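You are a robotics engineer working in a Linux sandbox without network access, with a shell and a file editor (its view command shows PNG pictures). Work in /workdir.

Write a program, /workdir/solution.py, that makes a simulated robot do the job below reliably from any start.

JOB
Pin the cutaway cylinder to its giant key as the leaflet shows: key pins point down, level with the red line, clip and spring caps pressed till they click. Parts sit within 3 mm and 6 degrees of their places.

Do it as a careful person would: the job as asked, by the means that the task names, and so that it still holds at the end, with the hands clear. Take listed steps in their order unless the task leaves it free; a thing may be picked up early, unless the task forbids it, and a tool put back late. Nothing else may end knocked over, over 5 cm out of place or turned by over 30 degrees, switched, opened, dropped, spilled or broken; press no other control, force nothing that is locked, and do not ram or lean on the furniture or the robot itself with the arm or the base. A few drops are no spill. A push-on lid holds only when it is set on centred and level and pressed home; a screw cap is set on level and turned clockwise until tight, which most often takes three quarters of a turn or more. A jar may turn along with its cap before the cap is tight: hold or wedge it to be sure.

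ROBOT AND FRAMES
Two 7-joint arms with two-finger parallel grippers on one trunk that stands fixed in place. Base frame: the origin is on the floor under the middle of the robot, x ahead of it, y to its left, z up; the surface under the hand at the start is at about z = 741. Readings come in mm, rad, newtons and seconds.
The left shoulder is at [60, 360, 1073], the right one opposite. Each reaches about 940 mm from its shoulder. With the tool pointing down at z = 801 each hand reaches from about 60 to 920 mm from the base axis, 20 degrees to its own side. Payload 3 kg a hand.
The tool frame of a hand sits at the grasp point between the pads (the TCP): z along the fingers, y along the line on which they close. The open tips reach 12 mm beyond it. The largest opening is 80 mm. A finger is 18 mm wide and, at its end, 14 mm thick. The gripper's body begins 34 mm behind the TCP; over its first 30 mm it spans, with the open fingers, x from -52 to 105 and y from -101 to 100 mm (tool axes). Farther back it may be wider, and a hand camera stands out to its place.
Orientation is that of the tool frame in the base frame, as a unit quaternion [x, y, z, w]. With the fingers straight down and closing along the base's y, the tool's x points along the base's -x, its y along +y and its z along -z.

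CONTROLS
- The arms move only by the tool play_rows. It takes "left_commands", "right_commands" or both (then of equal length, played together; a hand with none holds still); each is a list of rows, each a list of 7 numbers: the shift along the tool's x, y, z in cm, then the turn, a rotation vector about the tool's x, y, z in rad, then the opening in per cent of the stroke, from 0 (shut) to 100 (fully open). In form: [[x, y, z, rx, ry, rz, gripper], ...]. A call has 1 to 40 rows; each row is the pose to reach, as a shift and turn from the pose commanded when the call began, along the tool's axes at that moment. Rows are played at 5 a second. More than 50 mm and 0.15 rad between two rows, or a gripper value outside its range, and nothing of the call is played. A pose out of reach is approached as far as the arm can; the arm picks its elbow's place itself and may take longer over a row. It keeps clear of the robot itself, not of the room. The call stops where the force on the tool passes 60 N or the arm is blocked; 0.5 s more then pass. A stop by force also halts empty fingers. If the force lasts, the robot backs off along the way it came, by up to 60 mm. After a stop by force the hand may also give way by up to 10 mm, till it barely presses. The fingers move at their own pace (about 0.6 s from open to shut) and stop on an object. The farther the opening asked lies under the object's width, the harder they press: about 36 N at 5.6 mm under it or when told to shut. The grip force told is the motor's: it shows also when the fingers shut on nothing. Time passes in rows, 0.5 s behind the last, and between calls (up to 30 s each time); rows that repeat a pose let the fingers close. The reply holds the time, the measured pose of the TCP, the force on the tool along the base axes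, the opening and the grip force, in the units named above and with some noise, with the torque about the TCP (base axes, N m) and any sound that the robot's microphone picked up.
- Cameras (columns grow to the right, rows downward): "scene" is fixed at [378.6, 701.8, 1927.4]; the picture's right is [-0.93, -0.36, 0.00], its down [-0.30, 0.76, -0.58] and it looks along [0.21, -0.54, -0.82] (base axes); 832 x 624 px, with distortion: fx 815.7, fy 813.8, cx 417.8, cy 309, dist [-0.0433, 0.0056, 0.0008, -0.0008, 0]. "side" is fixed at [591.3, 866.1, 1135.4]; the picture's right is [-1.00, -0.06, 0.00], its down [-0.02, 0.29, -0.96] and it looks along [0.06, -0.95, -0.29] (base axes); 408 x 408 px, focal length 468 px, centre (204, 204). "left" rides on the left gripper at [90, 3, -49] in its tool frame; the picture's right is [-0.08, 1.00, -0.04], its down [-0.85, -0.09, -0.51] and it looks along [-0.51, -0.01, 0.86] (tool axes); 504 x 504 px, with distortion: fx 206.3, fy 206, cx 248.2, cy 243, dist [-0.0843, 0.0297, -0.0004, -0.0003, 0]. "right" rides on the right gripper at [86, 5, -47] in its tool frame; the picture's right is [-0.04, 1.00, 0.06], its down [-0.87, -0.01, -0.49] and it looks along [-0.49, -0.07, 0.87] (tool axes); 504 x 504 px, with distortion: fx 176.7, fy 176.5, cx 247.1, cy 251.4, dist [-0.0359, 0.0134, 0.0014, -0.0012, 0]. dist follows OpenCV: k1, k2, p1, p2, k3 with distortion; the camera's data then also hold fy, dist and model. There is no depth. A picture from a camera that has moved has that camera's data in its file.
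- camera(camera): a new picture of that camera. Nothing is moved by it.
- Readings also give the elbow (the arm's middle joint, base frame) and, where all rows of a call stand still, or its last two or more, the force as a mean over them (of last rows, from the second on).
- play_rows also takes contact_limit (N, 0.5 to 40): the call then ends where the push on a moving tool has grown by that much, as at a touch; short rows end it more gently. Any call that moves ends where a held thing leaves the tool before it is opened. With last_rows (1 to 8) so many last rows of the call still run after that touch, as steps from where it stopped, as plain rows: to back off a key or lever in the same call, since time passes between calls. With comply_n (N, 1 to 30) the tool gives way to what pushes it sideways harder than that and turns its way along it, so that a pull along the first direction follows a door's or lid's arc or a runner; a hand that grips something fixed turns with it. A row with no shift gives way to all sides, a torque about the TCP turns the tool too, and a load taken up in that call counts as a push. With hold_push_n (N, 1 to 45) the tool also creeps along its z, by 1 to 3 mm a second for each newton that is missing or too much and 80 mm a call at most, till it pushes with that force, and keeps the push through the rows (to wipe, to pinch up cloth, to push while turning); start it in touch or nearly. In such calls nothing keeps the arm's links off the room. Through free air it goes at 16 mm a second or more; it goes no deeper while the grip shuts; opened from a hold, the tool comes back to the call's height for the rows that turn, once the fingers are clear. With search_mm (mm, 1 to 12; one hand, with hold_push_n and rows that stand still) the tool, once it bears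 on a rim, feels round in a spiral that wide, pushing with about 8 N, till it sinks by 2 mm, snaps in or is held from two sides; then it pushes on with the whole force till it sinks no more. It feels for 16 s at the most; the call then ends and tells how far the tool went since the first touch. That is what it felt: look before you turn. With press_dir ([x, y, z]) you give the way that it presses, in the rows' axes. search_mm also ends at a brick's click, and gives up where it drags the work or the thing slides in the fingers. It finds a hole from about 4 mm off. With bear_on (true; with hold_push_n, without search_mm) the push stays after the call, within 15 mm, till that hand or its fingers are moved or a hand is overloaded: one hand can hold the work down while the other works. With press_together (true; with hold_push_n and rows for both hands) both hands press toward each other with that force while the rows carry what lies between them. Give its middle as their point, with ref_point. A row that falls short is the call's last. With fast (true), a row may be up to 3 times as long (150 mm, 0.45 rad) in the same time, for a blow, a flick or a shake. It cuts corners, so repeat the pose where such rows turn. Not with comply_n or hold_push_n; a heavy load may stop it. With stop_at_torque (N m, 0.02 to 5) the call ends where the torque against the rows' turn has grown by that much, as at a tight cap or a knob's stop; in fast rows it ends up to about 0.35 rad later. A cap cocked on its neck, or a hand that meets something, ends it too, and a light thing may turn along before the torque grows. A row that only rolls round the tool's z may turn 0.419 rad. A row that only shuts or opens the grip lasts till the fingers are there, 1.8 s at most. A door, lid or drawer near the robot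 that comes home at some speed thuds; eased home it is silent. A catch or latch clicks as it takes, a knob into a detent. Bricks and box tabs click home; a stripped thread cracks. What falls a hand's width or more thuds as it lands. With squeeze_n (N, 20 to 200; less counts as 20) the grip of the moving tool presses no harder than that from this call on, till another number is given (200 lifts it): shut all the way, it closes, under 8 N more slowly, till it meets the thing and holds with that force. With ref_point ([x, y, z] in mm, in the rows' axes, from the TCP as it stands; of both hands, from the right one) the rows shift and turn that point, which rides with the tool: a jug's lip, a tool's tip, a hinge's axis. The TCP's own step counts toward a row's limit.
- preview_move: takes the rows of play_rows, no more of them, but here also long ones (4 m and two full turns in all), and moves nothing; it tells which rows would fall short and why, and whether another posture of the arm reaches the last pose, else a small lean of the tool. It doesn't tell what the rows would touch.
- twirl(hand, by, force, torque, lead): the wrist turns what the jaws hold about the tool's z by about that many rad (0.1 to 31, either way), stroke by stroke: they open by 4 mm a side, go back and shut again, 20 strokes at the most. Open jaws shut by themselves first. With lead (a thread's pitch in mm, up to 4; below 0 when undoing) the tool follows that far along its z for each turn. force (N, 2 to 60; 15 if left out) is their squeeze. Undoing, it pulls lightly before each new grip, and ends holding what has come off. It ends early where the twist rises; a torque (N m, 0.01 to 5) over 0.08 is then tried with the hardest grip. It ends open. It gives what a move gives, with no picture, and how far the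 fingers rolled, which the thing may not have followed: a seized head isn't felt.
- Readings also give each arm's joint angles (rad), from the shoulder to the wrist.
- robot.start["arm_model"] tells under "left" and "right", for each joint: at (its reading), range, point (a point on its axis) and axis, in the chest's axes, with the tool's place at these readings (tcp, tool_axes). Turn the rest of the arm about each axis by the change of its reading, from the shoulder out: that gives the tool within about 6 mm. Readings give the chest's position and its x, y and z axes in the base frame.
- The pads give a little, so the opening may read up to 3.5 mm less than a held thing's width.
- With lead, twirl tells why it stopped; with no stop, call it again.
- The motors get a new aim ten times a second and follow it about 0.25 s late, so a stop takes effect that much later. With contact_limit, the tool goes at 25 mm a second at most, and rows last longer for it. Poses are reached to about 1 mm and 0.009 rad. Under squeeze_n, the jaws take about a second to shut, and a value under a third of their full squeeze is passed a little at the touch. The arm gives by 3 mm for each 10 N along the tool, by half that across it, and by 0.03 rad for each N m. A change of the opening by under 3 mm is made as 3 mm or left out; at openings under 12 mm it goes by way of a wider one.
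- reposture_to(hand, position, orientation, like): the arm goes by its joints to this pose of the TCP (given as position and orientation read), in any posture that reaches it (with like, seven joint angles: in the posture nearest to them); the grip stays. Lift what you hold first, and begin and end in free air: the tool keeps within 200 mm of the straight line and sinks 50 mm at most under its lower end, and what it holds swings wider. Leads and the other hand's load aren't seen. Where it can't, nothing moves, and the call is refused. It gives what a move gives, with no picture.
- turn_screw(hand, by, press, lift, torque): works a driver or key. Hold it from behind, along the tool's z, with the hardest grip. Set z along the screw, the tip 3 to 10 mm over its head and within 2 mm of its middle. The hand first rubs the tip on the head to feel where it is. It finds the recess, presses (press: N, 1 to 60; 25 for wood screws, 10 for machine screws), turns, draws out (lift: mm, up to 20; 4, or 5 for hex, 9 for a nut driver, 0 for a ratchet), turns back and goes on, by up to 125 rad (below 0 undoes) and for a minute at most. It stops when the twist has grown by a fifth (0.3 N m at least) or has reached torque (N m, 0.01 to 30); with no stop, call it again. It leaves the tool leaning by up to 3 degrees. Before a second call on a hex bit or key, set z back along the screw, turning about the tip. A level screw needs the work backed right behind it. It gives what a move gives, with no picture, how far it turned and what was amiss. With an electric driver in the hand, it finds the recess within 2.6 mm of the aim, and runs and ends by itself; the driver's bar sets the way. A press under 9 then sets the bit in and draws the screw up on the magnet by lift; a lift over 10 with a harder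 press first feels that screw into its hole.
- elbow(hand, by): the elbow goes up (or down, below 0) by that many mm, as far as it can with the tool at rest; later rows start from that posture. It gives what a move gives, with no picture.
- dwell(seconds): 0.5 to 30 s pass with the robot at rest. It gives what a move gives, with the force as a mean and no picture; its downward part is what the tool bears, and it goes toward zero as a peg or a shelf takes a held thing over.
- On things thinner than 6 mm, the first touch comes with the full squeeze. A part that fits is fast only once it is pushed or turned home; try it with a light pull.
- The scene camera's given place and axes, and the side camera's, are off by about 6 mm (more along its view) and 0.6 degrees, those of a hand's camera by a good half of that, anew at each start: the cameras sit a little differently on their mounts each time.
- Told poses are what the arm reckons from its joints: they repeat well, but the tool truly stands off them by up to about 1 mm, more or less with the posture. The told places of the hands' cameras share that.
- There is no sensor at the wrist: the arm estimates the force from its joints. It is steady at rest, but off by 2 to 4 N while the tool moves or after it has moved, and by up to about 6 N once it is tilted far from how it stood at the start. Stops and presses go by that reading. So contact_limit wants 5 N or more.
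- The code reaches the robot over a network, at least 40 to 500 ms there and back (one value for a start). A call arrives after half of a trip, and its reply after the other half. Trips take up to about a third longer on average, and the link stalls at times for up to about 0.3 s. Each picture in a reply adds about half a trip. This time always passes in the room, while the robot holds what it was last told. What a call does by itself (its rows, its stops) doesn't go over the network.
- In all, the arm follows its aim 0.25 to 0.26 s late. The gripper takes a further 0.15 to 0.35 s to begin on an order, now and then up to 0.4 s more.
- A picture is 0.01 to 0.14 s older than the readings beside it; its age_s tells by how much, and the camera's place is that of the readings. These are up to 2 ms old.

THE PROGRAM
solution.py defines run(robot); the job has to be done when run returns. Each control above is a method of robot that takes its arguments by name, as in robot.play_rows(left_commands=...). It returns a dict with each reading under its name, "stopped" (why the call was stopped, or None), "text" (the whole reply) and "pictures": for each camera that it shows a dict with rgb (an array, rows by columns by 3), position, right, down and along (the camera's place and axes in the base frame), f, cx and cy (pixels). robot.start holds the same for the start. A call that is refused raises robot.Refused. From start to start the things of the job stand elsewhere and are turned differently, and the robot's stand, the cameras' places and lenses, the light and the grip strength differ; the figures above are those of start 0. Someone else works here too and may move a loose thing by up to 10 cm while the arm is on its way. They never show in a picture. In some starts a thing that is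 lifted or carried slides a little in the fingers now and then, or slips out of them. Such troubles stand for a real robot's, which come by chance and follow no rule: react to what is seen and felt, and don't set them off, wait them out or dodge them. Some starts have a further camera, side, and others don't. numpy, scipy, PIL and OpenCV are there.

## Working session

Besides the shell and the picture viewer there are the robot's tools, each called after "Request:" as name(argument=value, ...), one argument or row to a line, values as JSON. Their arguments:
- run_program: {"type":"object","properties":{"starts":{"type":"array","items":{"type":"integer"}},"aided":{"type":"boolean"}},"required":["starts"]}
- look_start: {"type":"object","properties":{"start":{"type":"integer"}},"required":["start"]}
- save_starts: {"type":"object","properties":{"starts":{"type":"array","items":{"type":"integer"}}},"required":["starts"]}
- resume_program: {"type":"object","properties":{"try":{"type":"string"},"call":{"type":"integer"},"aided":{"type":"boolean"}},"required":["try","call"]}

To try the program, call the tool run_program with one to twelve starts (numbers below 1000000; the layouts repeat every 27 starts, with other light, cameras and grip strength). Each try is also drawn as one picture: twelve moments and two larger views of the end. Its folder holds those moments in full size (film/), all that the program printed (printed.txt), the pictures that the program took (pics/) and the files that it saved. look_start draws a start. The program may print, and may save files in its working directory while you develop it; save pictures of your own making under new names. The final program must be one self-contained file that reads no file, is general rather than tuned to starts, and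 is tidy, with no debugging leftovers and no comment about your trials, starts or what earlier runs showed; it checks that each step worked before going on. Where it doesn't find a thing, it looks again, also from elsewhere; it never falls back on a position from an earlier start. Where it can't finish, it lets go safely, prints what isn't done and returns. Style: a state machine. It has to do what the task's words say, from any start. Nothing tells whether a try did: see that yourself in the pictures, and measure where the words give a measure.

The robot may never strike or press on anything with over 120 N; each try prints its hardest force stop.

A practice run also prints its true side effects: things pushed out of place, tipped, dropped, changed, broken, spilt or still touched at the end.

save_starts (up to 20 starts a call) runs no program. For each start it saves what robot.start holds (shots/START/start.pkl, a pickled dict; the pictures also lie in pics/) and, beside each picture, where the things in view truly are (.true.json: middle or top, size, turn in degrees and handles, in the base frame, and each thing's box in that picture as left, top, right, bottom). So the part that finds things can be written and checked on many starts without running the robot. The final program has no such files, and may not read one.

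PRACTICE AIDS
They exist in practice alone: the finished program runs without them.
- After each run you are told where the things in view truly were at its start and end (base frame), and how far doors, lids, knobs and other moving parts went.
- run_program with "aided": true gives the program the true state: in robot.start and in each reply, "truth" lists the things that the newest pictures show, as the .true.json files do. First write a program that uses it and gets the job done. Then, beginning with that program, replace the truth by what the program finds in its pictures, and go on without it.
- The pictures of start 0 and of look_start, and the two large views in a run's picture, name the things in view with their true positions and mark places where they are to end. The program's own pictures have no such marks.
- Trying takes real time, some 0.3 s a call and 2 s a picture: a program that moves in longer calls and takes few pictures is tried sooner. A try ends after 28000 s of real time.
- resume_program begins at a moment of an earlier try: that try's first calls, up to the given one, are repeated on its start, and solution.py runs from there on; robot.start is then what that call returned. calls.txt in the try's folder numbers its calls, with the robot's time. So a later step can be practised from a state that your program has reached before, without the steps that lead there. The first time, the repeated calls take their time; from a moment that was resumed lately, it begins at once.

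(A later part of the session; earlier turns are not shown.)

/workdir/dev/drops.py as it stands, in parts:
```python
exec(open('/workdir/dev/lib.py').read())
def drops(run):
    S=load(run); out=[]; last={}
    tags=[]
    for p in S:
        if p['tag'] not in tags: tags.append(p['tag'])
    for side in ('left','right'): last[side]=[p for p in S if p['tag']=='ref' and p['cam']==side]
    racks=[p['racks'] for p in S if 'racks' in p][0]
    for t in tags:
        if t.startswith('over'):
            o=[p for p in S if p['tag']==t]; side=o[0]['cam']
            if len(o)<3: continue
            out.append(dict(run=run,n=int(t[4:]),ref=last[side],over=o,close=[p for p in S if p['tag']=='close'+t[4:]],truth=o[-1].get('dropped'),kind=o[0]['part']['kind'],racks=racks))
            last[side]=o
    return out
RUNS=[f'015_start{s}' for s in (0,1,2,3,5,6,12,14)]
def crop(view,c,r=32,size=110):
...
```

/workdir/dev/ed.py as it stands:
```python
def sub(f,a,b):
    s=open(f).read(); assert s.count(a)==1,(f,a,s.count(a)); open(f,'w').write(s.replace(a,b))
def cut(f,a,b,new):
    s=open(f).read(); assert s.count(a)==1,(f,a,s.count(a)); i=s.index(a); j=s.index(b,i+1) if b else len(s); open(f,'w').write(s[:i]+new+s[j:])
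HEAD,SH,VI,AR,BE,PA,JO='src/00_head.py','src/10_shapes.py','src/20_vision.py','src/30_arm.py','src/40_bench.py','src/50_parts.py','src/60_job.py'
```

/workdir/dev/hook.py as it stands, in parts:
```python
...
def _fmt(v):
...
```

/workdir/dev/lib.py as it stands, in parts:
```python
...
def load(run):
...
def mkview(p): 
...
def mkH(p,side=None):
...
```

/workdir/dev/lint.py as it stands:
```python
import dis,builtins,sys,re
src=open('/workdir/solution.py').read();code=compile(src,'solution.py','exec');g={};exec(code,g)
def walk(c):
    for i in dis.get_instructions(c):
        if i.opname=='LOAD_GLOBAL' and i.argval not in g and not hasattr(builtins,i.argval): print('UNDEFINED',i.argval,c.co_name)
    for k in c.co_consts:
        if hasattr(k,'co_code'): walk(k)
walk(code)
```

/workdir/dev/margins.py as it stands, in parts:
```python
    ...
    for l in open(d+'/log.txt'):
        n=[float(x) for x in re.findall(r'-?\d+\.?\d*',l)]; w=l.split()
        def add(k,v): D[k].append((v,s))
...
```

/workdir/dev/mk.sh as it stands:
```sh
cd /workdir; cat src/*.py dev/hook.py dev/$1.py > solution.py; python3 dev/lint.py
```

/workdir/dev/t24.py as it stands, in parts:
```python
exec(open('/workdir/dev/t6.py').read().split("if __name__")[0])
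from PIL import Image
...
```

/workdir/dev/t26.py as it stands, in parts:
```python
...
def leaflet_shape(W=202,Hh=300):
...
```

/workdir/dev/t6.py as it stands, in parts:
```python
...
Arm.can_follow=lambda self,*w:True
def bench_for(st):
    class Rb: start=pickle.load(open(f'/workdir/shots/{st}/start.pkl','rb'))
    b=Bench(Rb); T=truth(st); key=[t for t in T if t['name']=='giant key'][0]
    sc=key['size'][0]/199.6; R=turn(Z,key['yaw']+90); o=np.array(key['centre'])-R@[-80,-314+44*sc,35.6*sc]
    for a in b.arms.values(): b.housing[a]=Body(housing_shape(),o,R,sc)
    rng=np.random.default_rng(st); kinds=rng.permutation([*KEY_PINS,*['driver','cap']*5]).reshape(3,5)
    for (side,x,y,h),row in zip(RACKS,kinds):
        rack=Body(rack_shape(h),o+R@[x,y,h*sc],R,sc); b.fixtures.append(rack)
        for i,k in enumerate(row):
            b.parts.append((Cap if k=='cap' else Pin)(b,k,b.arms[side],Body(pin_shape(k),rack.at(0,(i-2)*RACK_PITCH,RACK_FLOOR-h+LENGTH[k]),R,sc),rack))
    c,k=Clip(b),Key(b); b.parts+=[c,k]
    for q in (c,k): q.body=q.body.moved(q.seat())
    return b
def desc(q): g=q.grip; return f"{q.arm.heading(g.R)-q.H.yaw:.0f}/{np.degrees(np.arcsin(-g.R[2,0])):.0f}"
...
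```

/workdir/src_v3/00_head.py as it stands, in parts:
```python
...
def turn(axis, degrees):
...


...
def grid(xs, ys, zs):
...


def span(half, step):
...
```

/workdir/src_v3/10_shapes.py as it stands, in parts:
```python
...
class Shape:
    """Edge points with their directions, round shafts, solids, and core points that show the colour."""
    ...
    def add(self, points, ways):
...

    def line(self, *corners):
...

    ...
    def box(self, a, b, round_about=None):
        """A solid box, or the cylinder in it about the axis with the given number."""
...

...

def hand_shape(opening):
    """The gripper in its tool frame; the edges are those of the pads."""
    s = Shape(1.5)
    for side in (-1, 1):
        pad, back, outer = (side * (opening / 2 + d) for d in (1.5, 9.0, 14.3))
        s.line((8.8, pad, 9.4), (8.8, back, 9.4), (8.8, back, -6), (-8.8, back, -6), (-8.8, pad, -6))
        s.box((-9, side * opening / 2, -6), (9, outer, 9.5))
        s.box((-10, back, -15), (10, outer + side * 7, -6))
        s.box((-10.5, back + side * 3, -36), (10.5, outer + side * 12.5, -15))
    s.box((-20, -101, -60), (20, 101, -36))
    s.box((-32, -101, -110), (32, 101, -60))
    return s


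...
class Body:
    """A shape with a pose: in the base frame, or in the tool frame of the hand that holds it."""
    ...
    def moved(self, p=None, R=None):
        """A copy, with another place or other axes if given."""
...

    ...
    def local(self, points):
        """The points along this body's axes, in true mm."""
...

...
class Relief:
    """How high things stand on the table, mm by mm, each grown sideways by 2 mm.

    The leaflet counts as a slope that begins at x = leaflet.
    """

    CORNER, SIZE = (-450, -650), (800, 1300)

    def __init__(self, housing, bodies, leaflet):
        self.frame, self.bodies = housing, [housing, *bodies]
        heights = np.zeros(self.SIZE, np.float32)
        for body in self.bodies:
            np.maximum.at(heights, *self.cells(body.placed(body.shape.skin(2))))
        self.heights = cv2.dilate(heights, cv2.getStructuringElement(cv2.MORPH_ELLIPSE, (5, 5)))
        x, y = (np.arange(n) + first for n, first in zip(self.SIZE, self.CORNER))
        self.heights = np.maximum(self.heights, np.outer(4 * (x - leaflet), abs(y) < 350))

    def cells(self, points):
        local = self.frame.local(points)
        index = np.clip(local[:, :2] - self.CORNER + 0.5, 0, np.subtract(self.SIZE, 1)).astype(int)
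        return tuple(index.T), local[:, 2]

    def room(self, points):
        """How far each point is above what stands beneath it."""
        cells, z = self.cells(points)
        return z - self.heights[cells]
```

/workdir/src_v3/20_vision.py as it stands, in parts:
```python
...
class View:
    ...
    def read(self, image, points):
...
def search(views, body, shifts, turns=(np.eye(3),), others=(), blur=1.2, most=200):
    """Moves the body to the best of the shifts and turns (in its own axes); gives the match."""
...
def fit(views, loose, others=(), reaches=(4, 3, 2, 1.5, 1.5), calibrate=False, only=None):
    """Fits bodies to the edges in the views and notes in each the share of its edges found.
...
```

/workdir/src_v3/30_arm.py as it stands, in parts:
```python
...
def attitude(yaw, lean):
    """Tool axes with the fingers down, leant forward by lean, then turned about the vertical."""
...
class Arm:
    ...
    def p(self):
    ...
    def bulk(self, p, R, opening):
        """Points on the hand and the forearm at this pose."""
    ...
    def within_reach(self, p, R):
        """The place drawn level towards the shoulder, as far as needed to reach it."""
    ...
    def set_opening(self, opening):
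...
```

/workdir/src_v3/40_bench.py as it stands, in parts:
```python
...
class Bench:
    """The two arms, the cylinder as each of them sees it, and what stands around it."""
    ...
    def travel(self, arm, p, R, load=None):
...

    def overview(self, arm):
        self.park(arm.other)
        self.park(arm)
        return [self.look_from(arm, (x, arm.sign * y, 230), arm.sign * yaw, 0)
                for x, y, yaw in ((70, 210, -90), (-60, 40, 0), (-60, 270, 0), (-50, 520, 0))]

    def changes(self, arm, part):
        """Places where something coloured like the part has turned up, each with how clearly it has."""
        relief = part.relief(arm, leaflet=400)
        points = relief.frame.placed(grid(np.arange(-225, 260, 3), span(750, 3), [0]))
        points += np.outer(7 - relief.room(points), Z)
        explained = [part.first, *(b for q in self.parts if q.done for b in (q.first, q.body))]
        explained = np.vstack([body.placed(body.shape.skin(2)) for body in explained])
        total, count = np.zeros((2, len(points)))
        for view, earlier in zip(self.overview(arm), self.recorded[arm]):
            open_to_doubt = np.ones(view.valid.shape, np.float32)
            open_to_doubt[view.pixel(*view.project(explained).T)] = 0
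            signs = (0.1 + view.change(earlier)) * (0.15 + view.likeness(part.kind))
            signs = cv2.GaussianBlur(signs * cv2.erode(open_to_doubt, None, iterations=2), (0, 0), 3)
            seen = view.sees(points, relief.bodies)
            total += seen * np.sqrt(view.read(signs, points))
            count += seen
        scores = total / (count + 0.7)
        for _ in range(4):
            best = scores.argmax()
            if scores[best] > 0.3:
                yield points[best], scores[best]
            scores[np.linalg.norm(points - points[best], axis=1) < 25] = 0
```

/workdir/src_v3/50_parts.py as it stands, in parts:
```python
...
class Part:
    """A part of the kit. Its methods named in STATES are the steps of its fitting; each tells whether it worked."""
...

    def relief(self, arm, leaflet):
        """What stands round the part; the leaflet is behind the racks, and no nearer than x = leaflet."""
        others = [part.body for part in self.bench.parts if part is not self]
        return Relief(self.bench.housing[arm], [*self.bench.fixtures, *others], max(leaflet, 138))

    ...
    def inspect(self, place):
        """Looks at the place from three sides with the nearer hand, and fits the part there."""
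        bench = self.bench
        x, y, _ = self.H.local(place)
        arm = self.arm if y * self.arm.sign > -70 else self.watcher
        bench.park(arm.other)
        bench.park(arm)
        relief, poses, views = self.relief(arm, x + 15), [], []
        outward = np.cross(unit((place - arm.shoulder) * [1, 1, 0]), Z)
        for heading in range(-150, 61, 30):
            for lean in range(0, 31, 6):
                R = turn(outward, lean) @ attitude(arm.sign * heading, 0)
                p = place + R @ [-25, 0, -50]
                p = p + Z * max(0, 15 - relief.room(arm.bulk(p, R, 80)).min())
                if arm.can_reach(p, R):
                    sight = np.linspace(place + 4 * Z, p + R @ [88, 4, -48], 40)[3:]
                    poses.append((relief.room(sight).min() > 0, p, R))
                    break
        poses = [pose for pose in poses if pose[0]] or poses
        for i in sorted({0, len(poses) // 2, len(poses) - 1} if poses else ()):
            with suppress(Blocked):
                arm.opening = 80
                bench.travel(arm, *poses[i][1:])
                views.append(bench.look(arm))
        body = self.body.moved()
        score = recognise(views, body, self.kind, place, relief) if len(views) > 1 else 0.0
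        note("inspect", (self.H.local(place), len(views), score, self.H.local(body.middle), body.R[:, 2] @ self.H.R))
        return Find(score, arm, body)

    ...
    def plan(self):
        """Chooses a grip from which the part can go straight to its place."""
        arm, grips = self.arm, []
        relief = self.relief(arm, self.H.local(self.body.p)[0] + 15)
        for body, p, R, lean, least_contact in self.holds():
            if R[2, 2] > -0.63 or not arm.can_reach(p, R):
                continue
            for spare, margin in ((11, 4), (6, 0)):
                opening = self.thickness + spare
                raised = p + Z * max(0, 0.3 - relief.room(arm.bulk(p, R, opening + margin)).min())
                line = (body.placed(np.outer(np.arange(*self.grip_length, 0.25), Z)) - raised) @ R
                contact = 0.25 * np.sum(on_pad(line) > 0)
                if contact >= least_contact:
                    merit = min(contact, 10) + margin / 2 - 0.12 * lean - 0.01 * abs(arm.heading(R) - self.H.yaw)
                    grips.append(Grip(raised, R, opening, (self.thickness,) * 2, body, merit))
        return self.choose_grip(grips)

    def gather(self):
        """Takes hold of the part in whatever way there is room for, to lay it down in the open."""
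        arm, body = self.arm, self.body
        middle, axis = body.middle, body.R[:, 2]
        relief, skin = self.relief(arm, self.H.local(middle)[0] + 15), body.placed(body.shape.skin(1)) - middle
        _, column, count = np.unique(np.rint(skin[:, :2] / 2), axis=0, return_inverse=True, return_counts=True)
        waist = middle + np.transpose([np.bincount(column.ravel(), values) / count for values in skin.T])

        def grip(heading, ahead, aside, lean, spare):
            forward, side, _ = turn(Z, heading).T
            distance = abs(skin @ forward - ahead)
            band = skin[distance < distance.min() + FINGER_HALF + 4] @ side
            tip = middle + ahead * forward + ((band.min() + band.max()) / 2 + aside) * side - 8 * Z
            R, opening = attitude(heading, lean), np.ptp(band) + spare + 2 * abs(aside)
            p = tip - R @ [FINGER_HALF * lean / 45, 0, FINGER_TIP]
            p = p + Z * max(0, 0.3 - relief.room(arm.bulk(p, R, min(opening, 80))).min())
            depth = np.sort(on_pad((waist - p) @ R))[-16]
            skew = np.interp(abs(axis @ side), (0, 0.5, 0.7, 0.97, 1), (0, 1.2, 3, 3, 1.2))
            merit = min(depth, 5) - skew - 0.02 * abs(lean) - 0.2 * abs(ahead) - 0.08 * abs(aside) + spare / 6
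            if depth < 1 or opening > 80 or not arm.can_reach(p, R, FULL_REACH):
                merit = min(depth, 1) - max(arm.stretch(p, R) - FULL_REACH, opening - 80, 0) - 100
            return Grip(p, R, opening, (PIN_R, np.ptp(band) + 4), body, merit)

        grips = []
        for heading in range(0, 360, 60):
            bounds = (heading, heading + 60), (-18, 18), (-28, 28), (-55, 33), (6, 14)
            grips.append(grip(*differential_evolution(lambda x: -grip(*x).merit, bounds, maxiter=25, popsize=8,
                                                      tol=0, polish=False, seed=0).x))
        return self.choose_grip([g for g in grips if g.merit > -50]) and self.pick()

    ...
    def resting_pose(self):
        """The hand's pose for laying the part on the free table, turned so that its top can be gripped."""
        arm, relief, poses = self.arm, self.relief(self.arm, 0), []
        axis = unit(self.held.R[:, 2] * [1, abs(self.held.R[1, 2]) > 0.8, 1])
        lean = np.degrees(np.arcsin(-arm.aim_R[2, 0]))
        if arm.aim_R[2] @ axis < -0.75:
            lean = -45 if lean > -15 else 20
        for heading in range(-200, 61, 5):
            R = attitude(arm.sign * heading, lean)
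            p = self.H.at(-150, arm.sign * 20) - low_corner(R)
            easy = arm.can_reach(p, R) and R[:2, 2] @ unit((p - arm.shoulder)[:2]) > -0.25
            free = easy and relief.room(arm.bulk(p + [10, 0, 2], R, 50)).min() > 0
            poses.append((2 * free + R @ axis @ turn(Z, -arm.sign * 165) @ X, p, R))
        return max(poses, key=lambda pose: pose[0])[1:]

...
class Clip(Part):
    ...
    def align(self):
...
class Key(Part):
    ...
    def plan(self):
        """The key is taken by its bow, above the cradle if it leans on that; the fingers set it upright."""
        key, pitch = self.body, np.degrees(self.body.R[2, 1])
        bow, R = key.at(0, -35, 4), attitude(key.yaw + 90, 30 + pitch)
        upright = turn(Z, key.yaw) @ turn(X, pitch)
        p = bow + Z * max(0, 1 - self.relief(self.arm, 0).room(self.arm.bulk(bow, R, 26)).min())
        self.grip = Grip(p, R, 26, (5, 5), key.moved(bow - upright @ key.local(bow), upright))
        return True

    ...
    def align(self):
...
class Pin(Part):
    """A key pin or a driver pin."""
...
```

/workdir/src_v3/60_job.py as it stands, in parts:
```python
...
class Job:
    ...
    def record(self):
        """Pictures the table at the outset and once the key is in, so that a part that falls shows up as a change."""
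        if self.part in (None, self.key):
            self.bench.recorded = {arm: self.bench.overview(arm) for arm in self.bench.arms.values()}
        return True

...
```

```bash
cd /workdir && python3 - <<'E'
exec(open('dev/ed.py').read())
sub(SH,'''def hand_shape(opening):''','''def leaflet_shape():
    """Origin in the middle of the board's lower edge, z up its face."""
    s = Shape(8.0)
    half, height = 203, 300
    s.line((0, half, height), (0, half, 0), (0, -half, 0), (0, -half, height))
    s.box((0.5, -half, 0), (3, half, height))
    return s


def hand_shape(opening):''')
sub(SH,'''    """How high things stand on the table, mm by mm, each grown sideways by 2 mm.

    The leaflet counts as a slope that begins at x = leaflet.
    """
''','''    """How high things stand on the table, mm by mm, each grown sideways by 2 mm."""
''')
sub(SH,"housing, bodies, leaflet):","housing, bodies):")
sub(SH,'''        x, y = (np.arange(n) + first for n, first in zip(self.SIZE, self.CORNER))
        self.heights = np.maximum(self.heights, np.outer(4 * (x - leaflet), abs(y) < 350))
''','')
sub(BE,'''    def overview(self, arm):''','''    def find_leaflet(self, views):
        """Adds the leaflet's board to what the hands keep clear of, if the views show it."""
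        H, lean = self.housing[self.right], turn(Y, 30)
        board = Body(leaflet_shape(), H.at(220, 0, 5), H.R @ lean, H.scale)
        for half, step in ((100, 5), (12, 2)):
            search(views, board, grid(span(half, step), span(2 * half, step), [0]) @ lean,
                   [turn(Z @ lean, a) for a in span(half / 5, step / 3)], [H], blur=2.0, most=60)
        fit(views, {board: (3, 3, 3, 0, 1, 1, 0.02)}, [H])
        if note("leaflet", board.support) > 0.4:
            self.fixtures.append(board.moved(board.p - 4 * X))

    def overview(self, arm):''')
sub(BE,"part.relief(arm, leaflet=400)","part.relief(arm)")
sub(PA,'''    def relief(self, arm, leaflet):
        """What stands round the part; the leaflet is behind the racks, and no nearer than x = leaflet."""
''','''    def relief(self, arm):
''')
sub(PA,", max(leaflet, 138))",")")
sub(PA,'''        x, y, _ = self.H.local(place)
        arm = self.arm if y * self.arm.sign > -70 else self.watcher
''','''        arm = self.arm if self.H.local(place)[1] * self.arm.sign > -70 else self.watcher
''')
sub(PA,"self.relief(arm, x + 15)","self.relief(arm)")
sub(PA,'''        arm, grips = self.arm, []
        relief = self.relief(arm, self.H.local(self.body.p)[0] + 15)
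''','''        arm, relief, grips = self.arm, self.relief(self.arm), []
''')
sub(PA,"self.relief(arm, self.H.local(middle)[0] + 15)","self.relief(arm)")
sub(PA,"self.arm, self.relief(self.arm, 0), []","self.arm, self.relief(self.arm), []")
sub(PA,"self.relief(self.arm, 0).room","self.relief(self.arm).room")
sub(JO,'''        if self.part in (None, self.key):
            self.bench.recorded = {arm: self.bench.overview(arm) for arm in self.bench.arms.values()}
''','''        bench = self.bench
        if self.part in (None, self.key):
            bench.recorded = {arm: bench.overview(arm) for arm in bench.arms.values()}
        if self.part is None:
            bench.find_leaflet(bench.recorded[bench.left] + bench.recorded[bench.right])
''')
E
sh dev/mk.sh full; grep -n "relief(" src/*.py | grep -v "def " | cut -c1-150
cat > dev/t27.py <<'E'
exec(open('/workdir/dev/lib.py').read())
note=lambda l,v:(print(f'{v:.2f}',end=' '),v)[1]
for run in sys.argv[1:]:
    S=load(run); P=[p for p in S if 'overview' in p['tag']][:8]; V=[mkview(p) for p in P]; H=mkH(P[-1],'right'); t=time.time()
    b=Bench.__new__(Bench); b.right=1; b.housing={1:H}; b.fixtures=[]
    print(int(run[-3:])%27,end=': '); b.find_leaflet(V); L=b.fixtures[0]
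    print(H.local(L.p).round(),f'{L.yaw-H.yaw:.1f} t{time.time()-t:.1f}',flush=True)
E
python3 dev/t27.py $(cd runs; ls -d 027* 029* 030*) | sort -n | paste - - | cut -c1-120
```

```text
src/40_bench.py:129:        relief = part.relief(arm)
src/50_parts.py:55:        relief, poses, views = self.relief(arm), [], []
src/50_parts.py:94:        arm, relief, grips = self.arm, self.relief(self.arm), []
src/50_parts.py:112:        relief, skin = self.relief(arm), body.placed(body.shape.skin(1)) - middle
src/50_parts.py:162:        arm, relief, poses = self.arm, self.relief(self.arm), []
src/50_parts.py:403:        p = bow + Z * max(0, 1 - self.relief(self.arm).room(self.arm.bulk(bow, R, 26)).min())
0: 0.72 [ 185. -125.    6.] -3.9 t1.0	1: 0.83 [219. -13.   7.] -6.2 t0.8
2: 0.78 [237.  54.   6.] 7.4 t0.8	3: 0.80 [166. -50.   5.] 8.6 t0.8
4: 0.94 [221.  -2.   6.] 3.5 t0.9	4: 0.95 [220.  -2.   6.] 3.4 t0.9
5: 0.82 [209.  37.   7.] -13.9 t0.9	5: 0.87 [210.  37.   5.] -14.3 t0.9
6: 0.90 [164.  44.   4.] -2.4 t0.9	6: 0.94 [163.  43.   6.] -2.5 t0.9
7: 0.69 [202.  94.   4.] -4.4 t1.0	8: 0.90 [ 179. -156.    6.] 12.8 t1.0
9: 0.60 [253.   4.   6.] -3.5 t1.0	10: 0.91 [202. -63.   4.] 10.0 t1.1
11: 0.85 [205.  77.   6.] -15.1 t1.0	12: 0.57 [194.  34.   2.] -6.5 t1.1
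12: 0.81 [202.  34.   6.] -8.9 t0.7	13: 0.46 [ 148. -113.    4.] -1.9 t1.0
13: 0.66 [ 143. -106.    5.] -4.4 t1.0	14: 0.73 [176.  62.   6.] 4.2 t1.1
14: 0.84 [180.  59.   3.] 4.8 t0.7	15: 0.86 [ 258. -100.    7.] -1.2 t1.1
15: 0.97 [ 259. -100.    6.] -1.2 t0.6	16: 0.88 [207. -92.   3.] 13.1 t0.7
17: 0.58 [181. -57.   4.] -12.8 t0.9	18: 0.55 [164.  63.   8.] -3.7 t0.7
19: 0.86 [197. -91.   7.] 3.7 t0.7	20: 0.88 [189.   2.   6.] -4.6 t0.7
21: 0.71 [130. -94.   6.] -3.3 t0.8	22: 0.89 [168. -15.   4.] 4.5 t0.7
23: 0.81 [215. -49.   0.] -0.0 t0.8	24: 0.93 [169.  99.   5.] -0.5 t0.8
25: 0.87 [220. 106.   6.] -6.5 t0.8	26: 0.85 [235.  49.   6.] -2.6 t0.7
```

```bash
cd /workdir && python3 dev/t27.py $(cd runs; ls -d 027* 029* 030*) | sort -n > /tmp/leaf.txt; python3 - <<'E'
import re
L={}
for l in open('/tmp/leaf.txt'):
    v=[float(x) for x in re.findall(r'-?\d+\.?\d*',l)]; L[int(v[0])]=(v[2],v[3],v[5])
s=open('/workdir/dev/t6.py').read()
if 'LEAF' not in s:
    s=s.replace("def bench_for","LEAF="+repr(L)+"\ndef bench_for").replace("    c,k=Clip(b)","    x,y,a=LEAF[st]; b.fixtures.append(Body(leaflet_shape(),o+R@[x,y,5],R@turn(Z,a)@turn(Y,30),sc))\n    c,k=Clip(b)")
open('/workdir/dev/t6.py','w').write(s)
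E
cat > dev/t25.py <<'E'
exec(open('/workdir/dev/t6.py').read().split("if __name__")[0])
import sys
st=int(sys.argv[1]); b=bench_for(st); q=[p for p in b.parts if p.kind=='cap'][0]; q.arm=b.right; q.bore=0
Part.pick=lambda s:True
for x in (70,95,120,145):
    o=[]
    for y in (-30,-68,-110,-150):
        R=q.H.R@turn(Z,40)@turn(Y,90); q.body=q.body.moved(q.H.p+q.H.R@[x,y,9]+6*R[:,2],R)
        o.append(desc(q) if q.gather() else '-')
    print(st,x,o,flush=True)
E
(timeout 550 python3 dev/t25.py 5 > /tmp/a5 2>&1 &) ; timeout 550 python3 dev/t6.py > /tmp/t6; grep -c NONE /tmp/t6; grep -E "^(5|13|17|21) " /tmp/t6; tail -1 /tmp/t6; cat /tmp/a5
```

```text
0
5 774 0/17/9 0/17/15 0/17/9 0/17/14 0/17/13 -50/17/12 0/17/13 0/17/15 0/17/15 -13/17/13 0/11/12 0/11/8 0/11/5 0/11/5 0/11/12
13 752 0/9/12 0/9/14 0/9/15 0/9/9 0/9/10 35/9/15 -35/9/12 -35/9/12 13/9/12 0/9/15 0/5/12 0/5/12 0/5/5 0/5/5 0/5/12
17 772 0/19/13 0/19/13 -35/19/9 0/19/15 -13/19/9 -50/19/12 0/19/13 0/19/14 0/21/11 0/19/13 0/9/12 0/9/15 0/9/5 0/9/5 0/9/15
21 748 0/5/14 -35/5/12 -35/5/9 0/5/9 0/5/10 35/5/13 0/5/12 -35/5/12 0/5/12 -35/5/12 0/7/12 0/7/12 0/7/14 0/7/12 0/7/14
2.7925400733947754
5 70 ['-', '184/-11', '167/-6', '129/3']
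5 95 ['-', '186/-19', '186/-14', '40/14']
5 120 ['-', '191/-29', '196/-24', '40/22']
5 145 ['-', '190/-36', '193/-41', '23/32']
```

```bash
cd /workdir && cat dev/d1.py dev/d2.py; grep -n "SLIPPED\|ODD" runs/030_start140/log.txt | cut -c1-200 | head; sed -n 500,520p runs/030_start140/calls.txt | cut -c1-120
```

```text
CHANCE={'pin':.7,'key':0,'clip':0}; LAST=None
def main(robot):
    rng=np.random.default_rng(int(abs(robot.start['pictures']['scene']['rgb'].sum())))
    job=Job(robot); dropped=set(); play=Arm.play
    def play3(self,poses,**o):
        q=job.part
        if self.holding and STATE[0]=='align' and not o and q not in dropped:
            dropped.add(q)
            if rng.random()<CHANCE.get(q.kind,CHANCE['pin']):
                k=rng.integers(0,min(len(poses)-2,26)); seg=poses[:k+3]; cmd=self.rows(seg+seg[-1:]*7)
                for r in list(cmd.values())[0][k:k+4]: r[6]=(self.width+18)/.8
                self.readings.update(robot.play_rows(**cmd)); CALLS[0]+=1
                self.aim,self.aim_R=seg[-1]; self.holding=False
                print('DROP at',_fmt(q.H.local(poses[k][0]))); raise Slipped
        return play(self,poses,**o)
    Arm.play=play3
    state='survey'; broken=set()
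    while True:
        job.visits[state]+=1
        nxt=job.step(state)
        if state=='choose':
            if nxt=='stop': break
            if getattr(job.part,'bore',None) in broken: nxt='choose'
            if LAST and isinstance(job.part,LAST): break
        elif nxt=='stop' or job.visits[nxt]>=4:
            print('DROP GIVEUP',job.part.name); broken.add(getattr(job.part,'bore',1))
            if job.part.arm.holding: job.step('lay_down')
            if job.part.kind=='key': break
            nxt='choose'
        state=nxt
    job.finish()
CHANCE={'pin':0,'key':1,'clip':1}; LAST=Pin
def main(robot):
    rng=np.random.default_rng(int(abs(robot.start['pictures']['scene']['rgb'].sum())))
    job=Job(robot); dropped=set(); play=Arm.play
    def play3(self,poses,**o):
        q=job.part
        if self.holding and STATE[0]=='align' and not o and q not in dropped:
            dropped.add(q)
            if rng.random()<CHANCE.get(q.kind,CHANCE['pin']):
                k=rng.integers(0,min(len(poses)-2,26)); seg=poses[:k+3]; cmd=self.rows(seg+seg[-1:]*7)
                for r in list(cmd.values())[0][k:k+4]: r[6]=(self.width+18)/.8
                self.readings.update(robot.play_rows(**cmd)); CALLS[0]+=1
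                self.aim,self.aim_R=seg[-1]; self.holding=False
                print('DROP at',_fmt(q.H.local(poses[k][0]))); raise Slipped
        return play(self,poses,**o)
    Arm.play=play3
    state='survey'; broken=set()
    while True:
        job.visits[state]+=1
        nxt=job.step(state)
        if state=='choose':
            if nxt=='stop': break
            if getattr(job.part,'bore',None) in broken: nxt='choose'
            if LAST and isinstance(job.part,LAST): break
        elif nxt=='stop' or job.visits[nxt]>=4:
            print('DROP GIVEUP',job.part.name); broken.add(getattr(job.part,'bore',1))
            if job.part.arm.holding: job.step('lay_down')
            if job.part.kind=='key': break
            nxt='choose'
        state=nxt
    job.finish()
438:ODD left [20.58 242.10 173.69] [30.32 241.30 0.11] heard: thud stopped in row 6 (left hand): the held thing left the tool; the commanded pose is now the measured one
439:SLIPPED align  call 353
548:ODD left [19.76 269.49 172.19] [32.03 292.44 -0.89] heard: thud stopped in row 7 (left hand): the held thing left the tool; the commanded pose is now the measured one
549:SLIPPED align  call 450
645:ODD right [27.07 -101.66 181.46] [23.01 -78.49 -0.90] heard: thud stopped in row 11 (right hand): the held thing left the tool; the commanded pose is now the measured one
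646:SLIPPED align  call 525
500 1096.6 s play_rows
501 1097.8 s play_rows
502 1099.0 s play_rows
503 1101.0 s play_rows
504 1102.7 s play_rows
505 1104.7 s play_rows
506 1106.5 s play_rows
507 1108.1 s play_rows
508 1109.7 s play_rows
509 1112.5 s play_rows
510 1115.3 s play_rows
511 1118.2 s play_rows
512 1120.2 s play_rows
513 1121.4 s play_rows
514 1121.7 s camera
515 1123.7 s play_rows
516 1126.5 s play_rows
517 1127.0 s preview_move
518 1130.2 s play_rows
519 1134.2 s play_rows
520 1134.5 s camera
```

```bash
cd /workdir && python3 - <<'E'
s=open('dev/d1.py').read()
a=s.index("    def play3"); b=s.index("    state='survey'")
s=s[:a]+'''    align=Pin.align
    def align3(q):
        if q not in dropped:
            dropped.add(q)
            if rng.random()<.4:
                arm=q.arm; R=attitude(-arm.sign*20,28); p=q.H.at(rng.uniform(70,125),arm.sign*rng.uniform(70,140),30)
                p=p+Z*max(0,8-q.relief(arm).room(arm.bulk(p,R,40)).min()); p=arm.within_reach(p,R)
                q.bench.travel(arm,p,R,q.held); arm.set_opening(35); print('DROP at',_fmt(q.H.local(p))); raise Slipped
        return align(q)
    Pin.align=align3
'''+s[b:].replace(">=4",">=3")
open('dev/d3.py','w').write(s)
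E
sh dev/mk.sh d3
```

```text
(no output)
```

Request:
run_program(
  starts=[5,21,14,9],
  aided=true,
)

```text
start 5: the program ran to its end; ended at 2774 s after 1046 calls; force stops 0; side effects: cy driver5 was dropped, not set down; picture: runs/031_start5/film.png
truly, at the start (base frame, mm): giant key middle [680.0, -291.0, 767.0], turned -93.0 degrees; red key pin middle [806.0, 178.0, 749.0], turned -93.0 degrees; driver pin middle [812.0, 306.0, 748.0], turned -93.0 degrees; green key pin middle [727.0, 310.0, 755.0], turned -93.0 degrees; driver pin middle [810.0, 263.0, 748.0], turned -93.0 degrees; blue key pin middle [719.0, 139.0, 751.0], turned -93.0 degrees; driver pin middle [808.0, 221.0, 748.0], turned -93.0 degrees; purple key pin middle [723.0, 224.0, 757.0], turned -93.0 degrees; driver pin middle [842.0, -344.0, 748.0], turned -93.0 degrees; yellow key pin middle [725.0, 267.0, 753.0], turned -93.0 degrees; driver pin middle [804.0, 135.0, 748.0], turned -93.0 degrees; spring cap middle [848.0, -216.0, 753.0], turned -93.0 degrees; spring cap middle [846.0, -259.0, 753.0], turned -93.0 degrees; spring cap middle [844.0, -302.0, 753.0], turned -93.0 degrees; spring cap middle [721.0, 182.0, 753.0], turned -93.0 degrees; spring cap middle [840.0, -387.0, 753.0], turned -93.0 degrees
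truly, at the end (base frame, mm): giant key middle [770.0, -59.0, 780.0], turned -93.0 degrees; red key pin middle [774.0, 23.0, 804.0], turned -168.0 degrees; driver pin middle [770.0, -51.0, 828.0], turned -149.0 degrees; green key pin middle [772.0, -1.0, 798.0], turned -150.0 degrees; driver pin middle [771.0, -26.0, 828.0], turned -149.0 degrees; blue key pin middle [772.0, -26.0, 802.0], turned 172.0 degrees; driver pin middle [772.0, -2.0, 828.0], turned -167.0 degrees; purple key pin middle [771.0, -50.0, 796.0], turned -154.0 degrees; driver pin middle [649.0, -1.0, 739.0], turned 0.0 degrees; yellow key pin middle [770.0, -74.0, 800.0], turned -152.0 degrees; driver pin middle [852.0, 53.0, 744.0], turned -73.0 degrees; spring cap middle [623.0, -37.0, 741.0], turned 94.0 degrees; spring cap middle [772.0, -26.0, 856.0], turned -88.0 degrees; spring cap middle [770.0, -50.0, 856.0], turned -34.0 degrees; spring cap middle [721.0, 182.0, 753.0], turned -93.0 degrees; spring cap middle [840.0, -387.0, 753.0], turned -93.0 degrees

start 21: the program ran to its end; ended at 4834 s after 1774 calls; force stops 0; side effects: none; picture: runs/031_start21/film.png
truly, at the start (base frame, mm): giant key middle [673.0, -261.0, 780.0], turned -89.0 degrees; red key pin middle [687.0, 302.0, 762.0], turned -89.0 degrees; driver pin middle [771.0, 348.0, 760.0], turned -89.0 degrees; green key pin middle [688.0, 212.0, 767.0], turned -89.0 degrees; driver pin middle [772.0, 303.0, 760.0], turned -89.0 degrees; blue key pin middle [686.0, 347.0, 764.0], turned -89.0 degrees; driver pin middle [772.0, 258.0, 760.0], turned -89.0 degrees; purple key pin middle [838.0, -306.0, 769.0], turned -89.0 degrees; driver pin middle [773.0, 213.0, 760.0], turned -89.0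 degrees; yellow key pin middle [688.0, 167.0, 766.0], turned -89.0 degrees; driver pin middle [773.0, 168.0, 760.0], turned -89.0 degrees; spring cap middle [837.0, -172.0, 765.0], turned -89.0 degrees; spring cap middle [837.0, -217.0, 765.0], turned -89.0 degrees; spring cap middle [838.0, -261.0, 765.0], turned -89.0 degrees; spring cap middle [687.0, 257.0, 765.0], turned -89.0 degrees; spring cap middle [839.0, -351.0, 765.0], turned -89.0 degrees
truly, at the end (base frame, mm): giant key middle [751.0, -24.0, 794.0], turned -89.0 degrees; red key pin middle [750.0, 60.0, 818.0], turned -137.0 degrees; driver pin middle [751.0, -42.0, 843.0], turned -148.0 degrees; green key pin middle [750.0, 35.0, 812.0], turned -62.0 degrees; driver pin middle [750.0, -16.0, 843.0], turned -125.0 degrees; blue key pin middle [750.0, 10.0, 816.0], turned 53.0 degrees; driver pin middle [750.0, 9.0, 843.0], turned -153.0 degrees; purple key pin middle [749.0, -16.0, 810.0], turned -34.0 degrees; driver pin middle [750.0, 35.0, 843.0], turned 176.0 degrees; yellow key pin middle [750.0, -41.0, 814.0], turned -141.0 degrees; driver pin middle [750.0, 61.0, 843.0], turned 174.0 degrees; spring cap middle [750.0, 35.0, 873.0], turned -9.0 degrees; spring cap middle [820.0, -47.0, 752.0], turned -85.0 degrees; spring cap middle [748.0, -117.0, 753.0], turned -70.0 degrees; spring cap middle [749.0, 60.0, 873.0], turned 81.0 degrees; spring cap middle [750.0, -41.0, 873.0], turned -8.0 degrees

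start 14: the program ran to its end; ended at 2217 s after 927 calls; force stops 0; side effects: none; picture: runs/031_start14/film.png
truly, at the start (base frame, mm): giant key middle [644.0, -294.0, 771.0], turned -95.0 degrees; red key pin middle [804.0, -356.0, 752.0], turned -95.0 degrees; driver pin middle [800.0, 304.0, 750.0], turned -95.0 degrees; green key pin middle [812.0, -265.0, 758.0], turned -95.0 degrees; driver pin middle [796.0, 258.0, 750.0], turned -95.0 degrees; blue key pin middle [800.0, -401.0, 754.0], turned -95.0 degrees; driver pin middle [792.0, 213.0, 750.0], turned -95.0 degrees; purple key pin middle [808.0, -310.0, 760.0], turned -95.0 degrees; driver pin middle [789.0, 167.0, 750.0], turned -95.0 degrees; yellow key pin middle [712.0, 266.0, 756.0], turned -95.0 degrees; driver pin middle [785.0, 122.0, 750.0], turned -95.0 degrees; spring cap middle [700.0, 129.0, 756.0], turned -95.0 degrees; spring cap middle [816.0, -220.0, 756.0], turned -95.0 degrees; spring cap middle [704.0, 175.0, 756.0], turned -95.0 degrees; spring cap middle [708.0, 220.0, 756.0], turned -95.0 degrees; spring cap middle [715.0, 311.0, 756.0], turned -95.0 degrees
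truly, at the end (base frame, mm): giant key middle [744.0, -67.0, 784.0], turned -95.0 degrees; red key pin middle [751.0, 19.0, 809.0], turned -40.0 degrees; driver pin middle [743.0, -84.0, 835.0], turned -166.0 degrees; green key pin middle [748.0, -6.0, 803.0], turned -38.0 degrees; driver pin middle [744.0, -58.0, 835.0], turned -159.0 degrees; blue key pin middle [746.0, -32.0, 807.0], turned -40.0 degrees; driver pin middle [747.0, -32.0, 835.0], turned 144.0 degrees; purple key pin middle [743.0, -58.0, 801.0], turned -49.0 degrees; driver pin middle [749.0, -6.0, 835.0], turned -157.0 degrees; yellow key pin middle [742.0, -83.0, 805.0], turned -151.0 degrees; driver pin middle [751.0, 20.0, 835.0], turned -176.0 degrees; spring cap middle [751.0, 19.0, 865.0], turned -152.0 degrees; spring cap middle [742.0, -83.0, 865.0], turned -35.0 degrees; spring cap middle [749.0, -6.0, 865.0], turned 46.0 degrees; spring cap middle [746.0, -32.0, 865.0], turned -154.0 degrees; spring cap middle [744.0, -58.0, 865.0], turned -154.0 degrees

start 9: the program ran to its end; ended at 3183 s after 1154 calls; force stops 0; side effects: none; picture: runs/031_start9/film.png
truly, at the start (base frame, mm): giant key middle [677.0, -207.0, 775.0], turned -88.0 degrees; red key pin middle [676.0, 397.0, 757.0], turned -88.0 degrees; driver pin middle [767.0, 227.0, 755.0], turned -88.0 degrees; green key pin middle [682.0, 224.0, 762.0], turned -88.0 degrees; driver pin middle [762.0, 357.0, 755.0], turned -88.0 degrees; blue key pin middle [841.0, -161.0, 759.0], turned -88.0 degrees; driver pin middle [764.0, 313.0, 755.0], turned -88.0 degrees; purple key pin middle [839.0, -118.0, 764.0], turned -88.0 degrees; driver pin middle [765.0, 270.0, 755.0], turned -88.0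 degrees; yellow key pin middle [844.0, -247.0, 760.0], turned -88.0 degrees; driver pin middle [680.0, 267.0, 755.0], turned -88.0 degrees; spring cap middle [760.0, 400.0, 760.0], turned -88.0 degrees; spring cap middle [679.0, 310.0, 760.0], turned -88.0 degrees; spring cap middle [842.0, -204.0, 760.0], turned -88.0 degrees; spring cap middle [677.0, 354.0, 760.0], turned -88.0 degrees; spring cap middle [845.0, -291.0, 760.0], turned -88.0 degrees
truly, at the end (base frame, mm): giant key middle [749.0, 32.0, 788.0], turned -88.0 degrees; red key pin middle [745.0, 113.0, 811.0], turned -137.0 degrees; driver pin middle [596.0, 59.0, 746.0], turned 123.0 degrees; green key pin middle [747.0, 89.0, 806.0], turned -148.0 degrees; driver pin middle [749.0, 16.0, 836.0], turned -115.0 degrees; blue key pin middle [747.0, 65.0, 809.0], turned 136.0 degrees; driver pin middle [764.0, 313.0, 755.0], turned -88.0 degrees; purple key pin middle [574.0, -12.0, 746.0], turned -108.0 degrees; driver pin middle [747.0, 65.0, 836.0], turned -148.0 degrees; yellow key pin middle [749.0, 16.0, 807.0], turned -31.0 degrees; driver pin middle [746.0, 114.0, 836.0], turned -123.0 degrees; spring cap middle [747.0, 65.0, 865.0], turned -151.0 degrees; spring cap middle [598.0, 83.0, 748.0], turned -75.0 degrees; spring cap middle [842.0, -204.0, 760.0], turned -88.0 degrees; spring cap middle [677.0, 354.0, 760.0], turned -88.0 degrees; spring cap middle [601.0, 32.0, 748.0], turned -74.0 degrees
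```

```bash
cd /workdir && W=420 python3 dev/rec.py runs/031_start*
```

```text
## runs/031_start14
* driver l g35/3 ODD-thud S:align SEEK@66 i(25,154,17 z0.9)0.31!47 i(107,106,6 z0.0)0.58 F:plan g1/22 LAY_DOWN@76 SEEK@76 i(-155,22,6 z-0.0)0.66 g-160/-50 ODD-left S:align SEEK@79 i(-180,14,23 z0.1)0.10!31 i(-211,2,6 z0.0)0.67 g19/-46 G0.75/0.74 e
* driver l g-0/3 ODD-left S:align SEEK@97 i(22,250,20 z0.8)0.24!43 i(23,168,20 z-0.0)0.50 F:plan g37/-0 LAY_DOWN@107 SEEK@107 i(-148,21,6 z-0.0)0.65 g-171/-51 G0.70/0.69 e
* driver l g-0/7 ODD-left S:align SEEK@114 i(25,294,18 z0.6)0.26!46 i(127,166,6 z0.0)0.64 F:plan g17/25 LAY_DOWN@124 SEEK@124 i(-147,25,6 z-0.0)0.62 g-122/-51 G0.59/0.55 e
* spring l g-0/3 S:align SEEK@143 i(-54,204,17 z-0.2)0.36!44 i(94,100,10 z0.2)0.62!11 F:plan g-2/17 LAY_DOWN@153 SEEK@153 i(-147,18,10 z0.2)0.59!11 g-179/-38 G0.51/0.62 e e
## runs/031_start21
* green l g-0/3 S:align SEEK@54 i(-75,217,12 z-0.3)0.20!142 i(67,187,7 z-0.0)0.67 F:plan g-191/6 LAY_DOWN@64 SEEK@64 i(-154,21,7 z-0.0)0.73 g-166/-50 G0.85/0.97 e
* blue l g-0/3 S:align SEEK@75 i(-59,331,25 z-0.8)0.17!181 i(113,150,7 z-0.0)0.73 F:plan g-172/-11 LAY_DOWN@85 SEEK@85 i(-147,22,7 z-0.0)0.74 g-166/-51 G0.98/0.96 e
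* driver l g-0/3 S:align SEEK@96 i(19,227,34 z-0.1)0.18!21 i(87,92,6 z-0.0)0.67 F:plan g-5/6 LAY_DOWN@106 SEEK@106 i(-162,19,6 z0.0)0.67 g-168/-50 G0.66/0.73 e
* driver l g-0/3 S:align SEEK@117 i(31,295,20 z0.9)0.16!42 i(91,135,6 z0.0)0.69 F:plan g-0/5 LAY_DOWN@127 SEEK@127 i(-146,22,6 z0.0)0.66 g-166/-51 ODD-left S:pick SEEK@130 i(-159,15,7 z0.1)0.64 g27/-38 G0.71/0.62 e
* spring r g-0/3 ODD-thud S:align SEEK@141 i(82,-364,22 z-0.3)0.30!94 i(13,-145,9 z0.1)0.56 F:plan g-29/-17 LAY_DOWN@151 SEEK@151 i(-167,-26,9 z0.1)0.56!10 g166/-36 G0.68/0.75 e
* spring r g-0/3 S:align SEEK@158 i(110,-248,18 z-0.7)0.32!25 i(-5,-119,9 z-0.1)0.38 i(7,-124,10 z-0.1)0.51!10 F:plan F:gather SEEK@171 i(7,-123,8 z-0.0)0.50!11 i(-9,-123,9 z-1.0)0.42 i(7,-123,11 z-0.1)0.53!10 i(7,-122,9 z-0.9)0.50!11 i(6,-128,12 z-0.2)0.48 i(-16,-98,43 z0.4)0.40!34 i(-10,-90,24 z-0.7)0.40!35 i(-7,-118,11 z-0.3)0.43 i(-13,-91,29 z-0.3)0.41!34 i(-24,52,39 z-0.2)0.26!102 i(88,-182,37 z-0.2)0.34!16 F:plan F:gather
* spring r g-0/3 S:align SEEK@248 i(108,-201,18 z-0.5)0.31!23 i(62,-63,9 z-0.1)0.46 i(-7,-120,9 z-0.2)0.40 i(57,-68,9 z-0.1)0.43!12 i(-17,-95,37 z1.0)0.34!31 i(62,-62,9 z-0.2)0.47 i(-10,-120,16 z-0.9)0.43 i(-15,-95,41 z-0.9)0.38!32 i(62,-48,11 z0.2)0.40 F:plan F:gather SEEK@283 i(60,-64,9 z0.1)0.41!9 i(60,-64,9 z0.2)0.49!9 i(-11,-120,12 z-0.9)0.31 i(60,-64,9 z0.1)0.50 i(10,-123,19 z-0.8)0.47!13 i(8,-99,15 z0.2)0.48!27 i(-12,-11
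* spring l g-0/3 S:align SEEK@370 i(-53,252,18 z0.1)0.34!200 i(154,292,10 z0.1)0.64!10 F:plan g-139/-23 LAY_DOWN@380 SEEK@380 i(-156,19,12 z0.2)0.57!10 g-157/-49 G0.64/0.76 e
## runs/031_start5
* blue l g0/9 ODD-thud S:align SEEK@46 i(-32,136,19 z-0.3)0.32!13 i(-20,128,6 z-0.1)0.74 F:plan g-34/9 LAY_DOWN@56 SEEK@56 i(-158,18,6 z-0.0)0.75 g-167/-50 G0.80/0.83 e
* purple l g0/13 S:align SEEK@63 i(-40,239,5 z0.0)0.32!135 i(65,105,6 z-0.0)0.70 F:plan g12/15 LAY_DOWN@73 SEEK@73 i(-158,17,6 z-0.0)0.72 g-165/-51 G0.82/0.86 e
* red l g0/3 S:align SEEK@88 i(25,228,21 z-0.0)0.17!99 i(61,129,6 z-0.1)0.63 F:plan g-72/11 LAY_DOWN@98 SEEK@98 i(-156,19,6 z-0.0)0.63 g-168/-50 G0.69/0.88 e
* driver r g0/3 S:align SEEK@105 i(83,-316,24 z0.5)0.27!223 i(135,-92,11 z1.0)0.67 F:plan g190/-34 LAY_DOWN@115 SEEK@115 i(-145,-19,11 z1.0)0.64 g0/3 ODD-left S:align SEEK@118 i(-119,-37,19 z0.2)0.27!17 i(-102,-35,6 z0.1)0.59 F:plan g-9/0 LAY_DOWN@128 GIVEUP
* driver l g35/3 S:align SEEK@129 i(25,160,15 z0.9)0.28!88 i(76,81,11 z1.0)0.65 F:plan F:gather SEEK@139 i(77,82,11 z1.0)0.64 F:plan F:gather SEEK@142 i(77,82,11 z1.0)0.63 F:plan F:gather GIVEUP
* spring r g0/3 ODD-thud S:align SEEK@162 i(89,-230,19 z-0.1)0.38!44 i(-10,-153,9 z0.1)0.64 F:plan g208/-12 LAY_DOWN@172 SEEK@172 i(-155,-26,10 z0.2)0.61!11 g173/-50 F:pick SEEK@175 i(-155,-26,9 z0.1)0.61!11 g173/-50 G0.78/0.79 e
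* spring r g0/5 S:align SEEK@182 i(88,-187,19 z-0.2)0.31!93 i(129,-87,8 z0.1)0.65 F:plan g193/-31 LAY_DOWN@192 SEEK@192 ODD-reach i(-147,-29,11 z0.2)0.64!11 F:plan g22/-20 LAY_DOWN@195 SEEK@195 i(-147,-19,9 z0.1)0.59 F:plan g226/2 LAY_DOWN@198 GIVEUP
## runs/031_start9
* blue r g0/9 S:align SEEK@50 i(87,-227,22 z0.8)0.22!99 i(10,-129,9 z-0.3)0.74 F:plan g-33/-11 F:gather SEEK@60 ODD-reach i(15,-143,6 z-0.1)0.71 F:plan g147/8 LAY_DOWN@63 ODD-left S:lay_down SEEK@63 i(17,-114,22 z-0.7)0.16!121 i(-105,-50,6 z-0.0)0.75 g195/-48 G0.68/0.66 e
* purple r g0/9 S:align SEEK@77 i(97,-155,12 z0.1)0.47!16 i(101,-139,6 z-0.0)0.68 F:plan g37/21 LAY_DOWN@83 SEEK@83 i(-143,-31,6 z-0.0)0.74 g163/-49 ODD-left S:align SEEK@86 i(-123,-43,6 z-0.0)0.77 i(-122,-43,6 z0.0)0.77 F:plan g-24/0 LAY_DOWN@92 GIVEUP
* driver l g35/3 S:align SEEK@105 i(18,159,11 z0.2)0.31!44 i(116,129,6 z-0.0)0.45 i(-169,-9,6 z0.0)0.17!169 i(-68,204,15 z-0.1)0.26!93 i(116,130,9 z0.2)0.46 i(117,129,6 z-0.1)0.47 i(115,129,7 z-0.0)0.48 i(-173,-12,8 z0.2)0.21!173 i(-150,-24,9 z0.3)0.19!150 i(-166,-13,7 z-0.0)0.30!166 F:plan g-203/-7 LAY_DOWN@143 SEEK@143 i(-155,16,6 z0.1)0.53 F:plan g30/0 LAY_DOWN@146 SEEK@146 i(-156,15,6 z0.1)0.51 i(-156,15,6 z0.0)0.52 i(-67,2
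* spring r g0/3 S:align SEEK@190 i(91,-358,19 z-0.1)0.40!88 i(30,-132,10 z0.2)0.72!10 F:plan g-27/-8 LAY_DOWN@200 SEEK@200 i(-142,-24,9 z0.1)0.61!12 F:plan g0/6 LAY_DOWN@203 SEEK@203 i(-155,-16,9 z0.1)0.66!10 F:plan F:gather GIVEUP
* spring l g-0/3 S:align SEEK@207 i(-55,250,17 z-0.0)0.38!41 i(95,117,10 z0.1)0.66!10 F:plan g-19/1 LAY_DOWN@217 SEEK@217 i(-139,22,10 z0.2)0.63!10 F:plan g20/4 LAY_DOWN@220 SEEK@220 i(-142,27,9 z0.1)0.60!10 F:plan g-176/-6 LAY_DOWN@223 GIVEUP
```

```bash
cd /workdir && for s in 21 9 5; do echo "## $s"; grep -n "held thing left" -B6 runs/031_start$s/log.txt | grep -v "^[0-9]*.ODD\|preview" | sed 's/err \[[^]]*\] \[[^]]*\]//; s/; the commanded.*//' | cut -c1-170; done
```

```text
## 21
760-grip 8 [-157.33 19.35 14.55] -165.79 -50.71 23.70 2.92
762-  [1713.0] l at [-156.95 18.63 171.68]  f [-1.1 -1.7  0. ] w 23.5 
763-  [1720.3] l at [-156.73 19.33 39.78]  f [-0.4 -1.4  1.4] w 23.5 14
764-  [1722.8] l at [-157.13 19.33 14.68]  f [-1.5 -0.9  1.7] w 23.5 12
765-  [1724.9] l at [-156.93 19.43 14.68]  f [-1.2 -0.6  1.5] w 11.6 
766:  [1727.0] l at [-156.83 19.33 48.98]  f [-0.9 -2.5  0.2] w 0.0 15 stopped in row 8 (left hand): the held thing left the tool
## 9
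288-  [490.2] r at [3.07 -161.54 163.86]  f [ 0.1 -2.6 -2.3] w 70.6 
289-  [496.9] r at [2.87 -161.54 37.76]  f [-1.1 -1.2 -1.7] w 70.6 14
290-  [499.3] r at [3.07 -161.34 12.86]  f [-0.7 -1.9  0.5] w 70.6 12
291-  [501.6] r at [3.07 -161.54 12.76]  f [-0.6 -1.8 -0.7] w 11.5 
292-  [504.1] r at [3.08 -161.24 50.76]  f [ 0.4 -0.1 -3.9] w 11.5 15
293-STATE lay_down call 238 shot 63
294:  [510.9] r at [-119.59 -42.38 164.36]  f [ 0.1 -0.6 -0.6] w 0.0  heard: thud stopped in row 3 (right hand): the held thing left the tool
--
445-  [886.8] r at [-160.80 -26.09 166.06]  f [-1.5 -1.1 -1.7] w 23.4 
446-  [893.6] r at [-160.51 -26.20 39.76]  f [ 0.1 -2.6 -0.9] w 23.4 14
447-  [895.9] r at [-160.52 -26.60 15.06]  f [-1.  -0.5 -1. ] w 23.4 12
448-  [897.8] r at [-160.52 -26.70 15.06]  f [-1.  -0.5 -1. ] w 11.5 
449-  [900.4] r at [-161.11 -26.18 52.76]  f [ 0.2 -1.9 -2.7] w 11.5 15
450:  [901.6] r at [-161.60 -25.96 144.96]  f [-2.7 -2.  -1.7] w 0.0  stopped in row 4 (right hand): the held thing left the tool
## 5
668-  [1446.9] r at [-144.76 -19.41 161.95]  f [-0.6  1.3 -0.3] w 23.7 
669-  [1452.5] r at [-145.45 -19.64 47.35]  f [-1.4  1.1 -1.4] w 23.7 14
670-  [1454.9] r at [-145.08 -19.02 21.65]  f [-2.1  0.5 -0.5] w 23.7 12
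671-  [1456.0] r at [-145.08 -18.92 21.85]  f [-2.1  0.5 -0.4] w 23.7 
672-  [1458.0] r at [-144.98 -19.02 21.75]  f [-1.9  1.4 -1.2] w 10.7 
673-  [1460.5] r at [-145.35 -19.53 60.85]  f [-2.   1.5 -0.7] w 10.7 15
674:  [1463.0] r at [-74.26 -34.57 171.75]  f [-0.9  0.2 -2.6] w 0.0  heard: thud stopped in row 9 (right hand): the held thing left the tool
```

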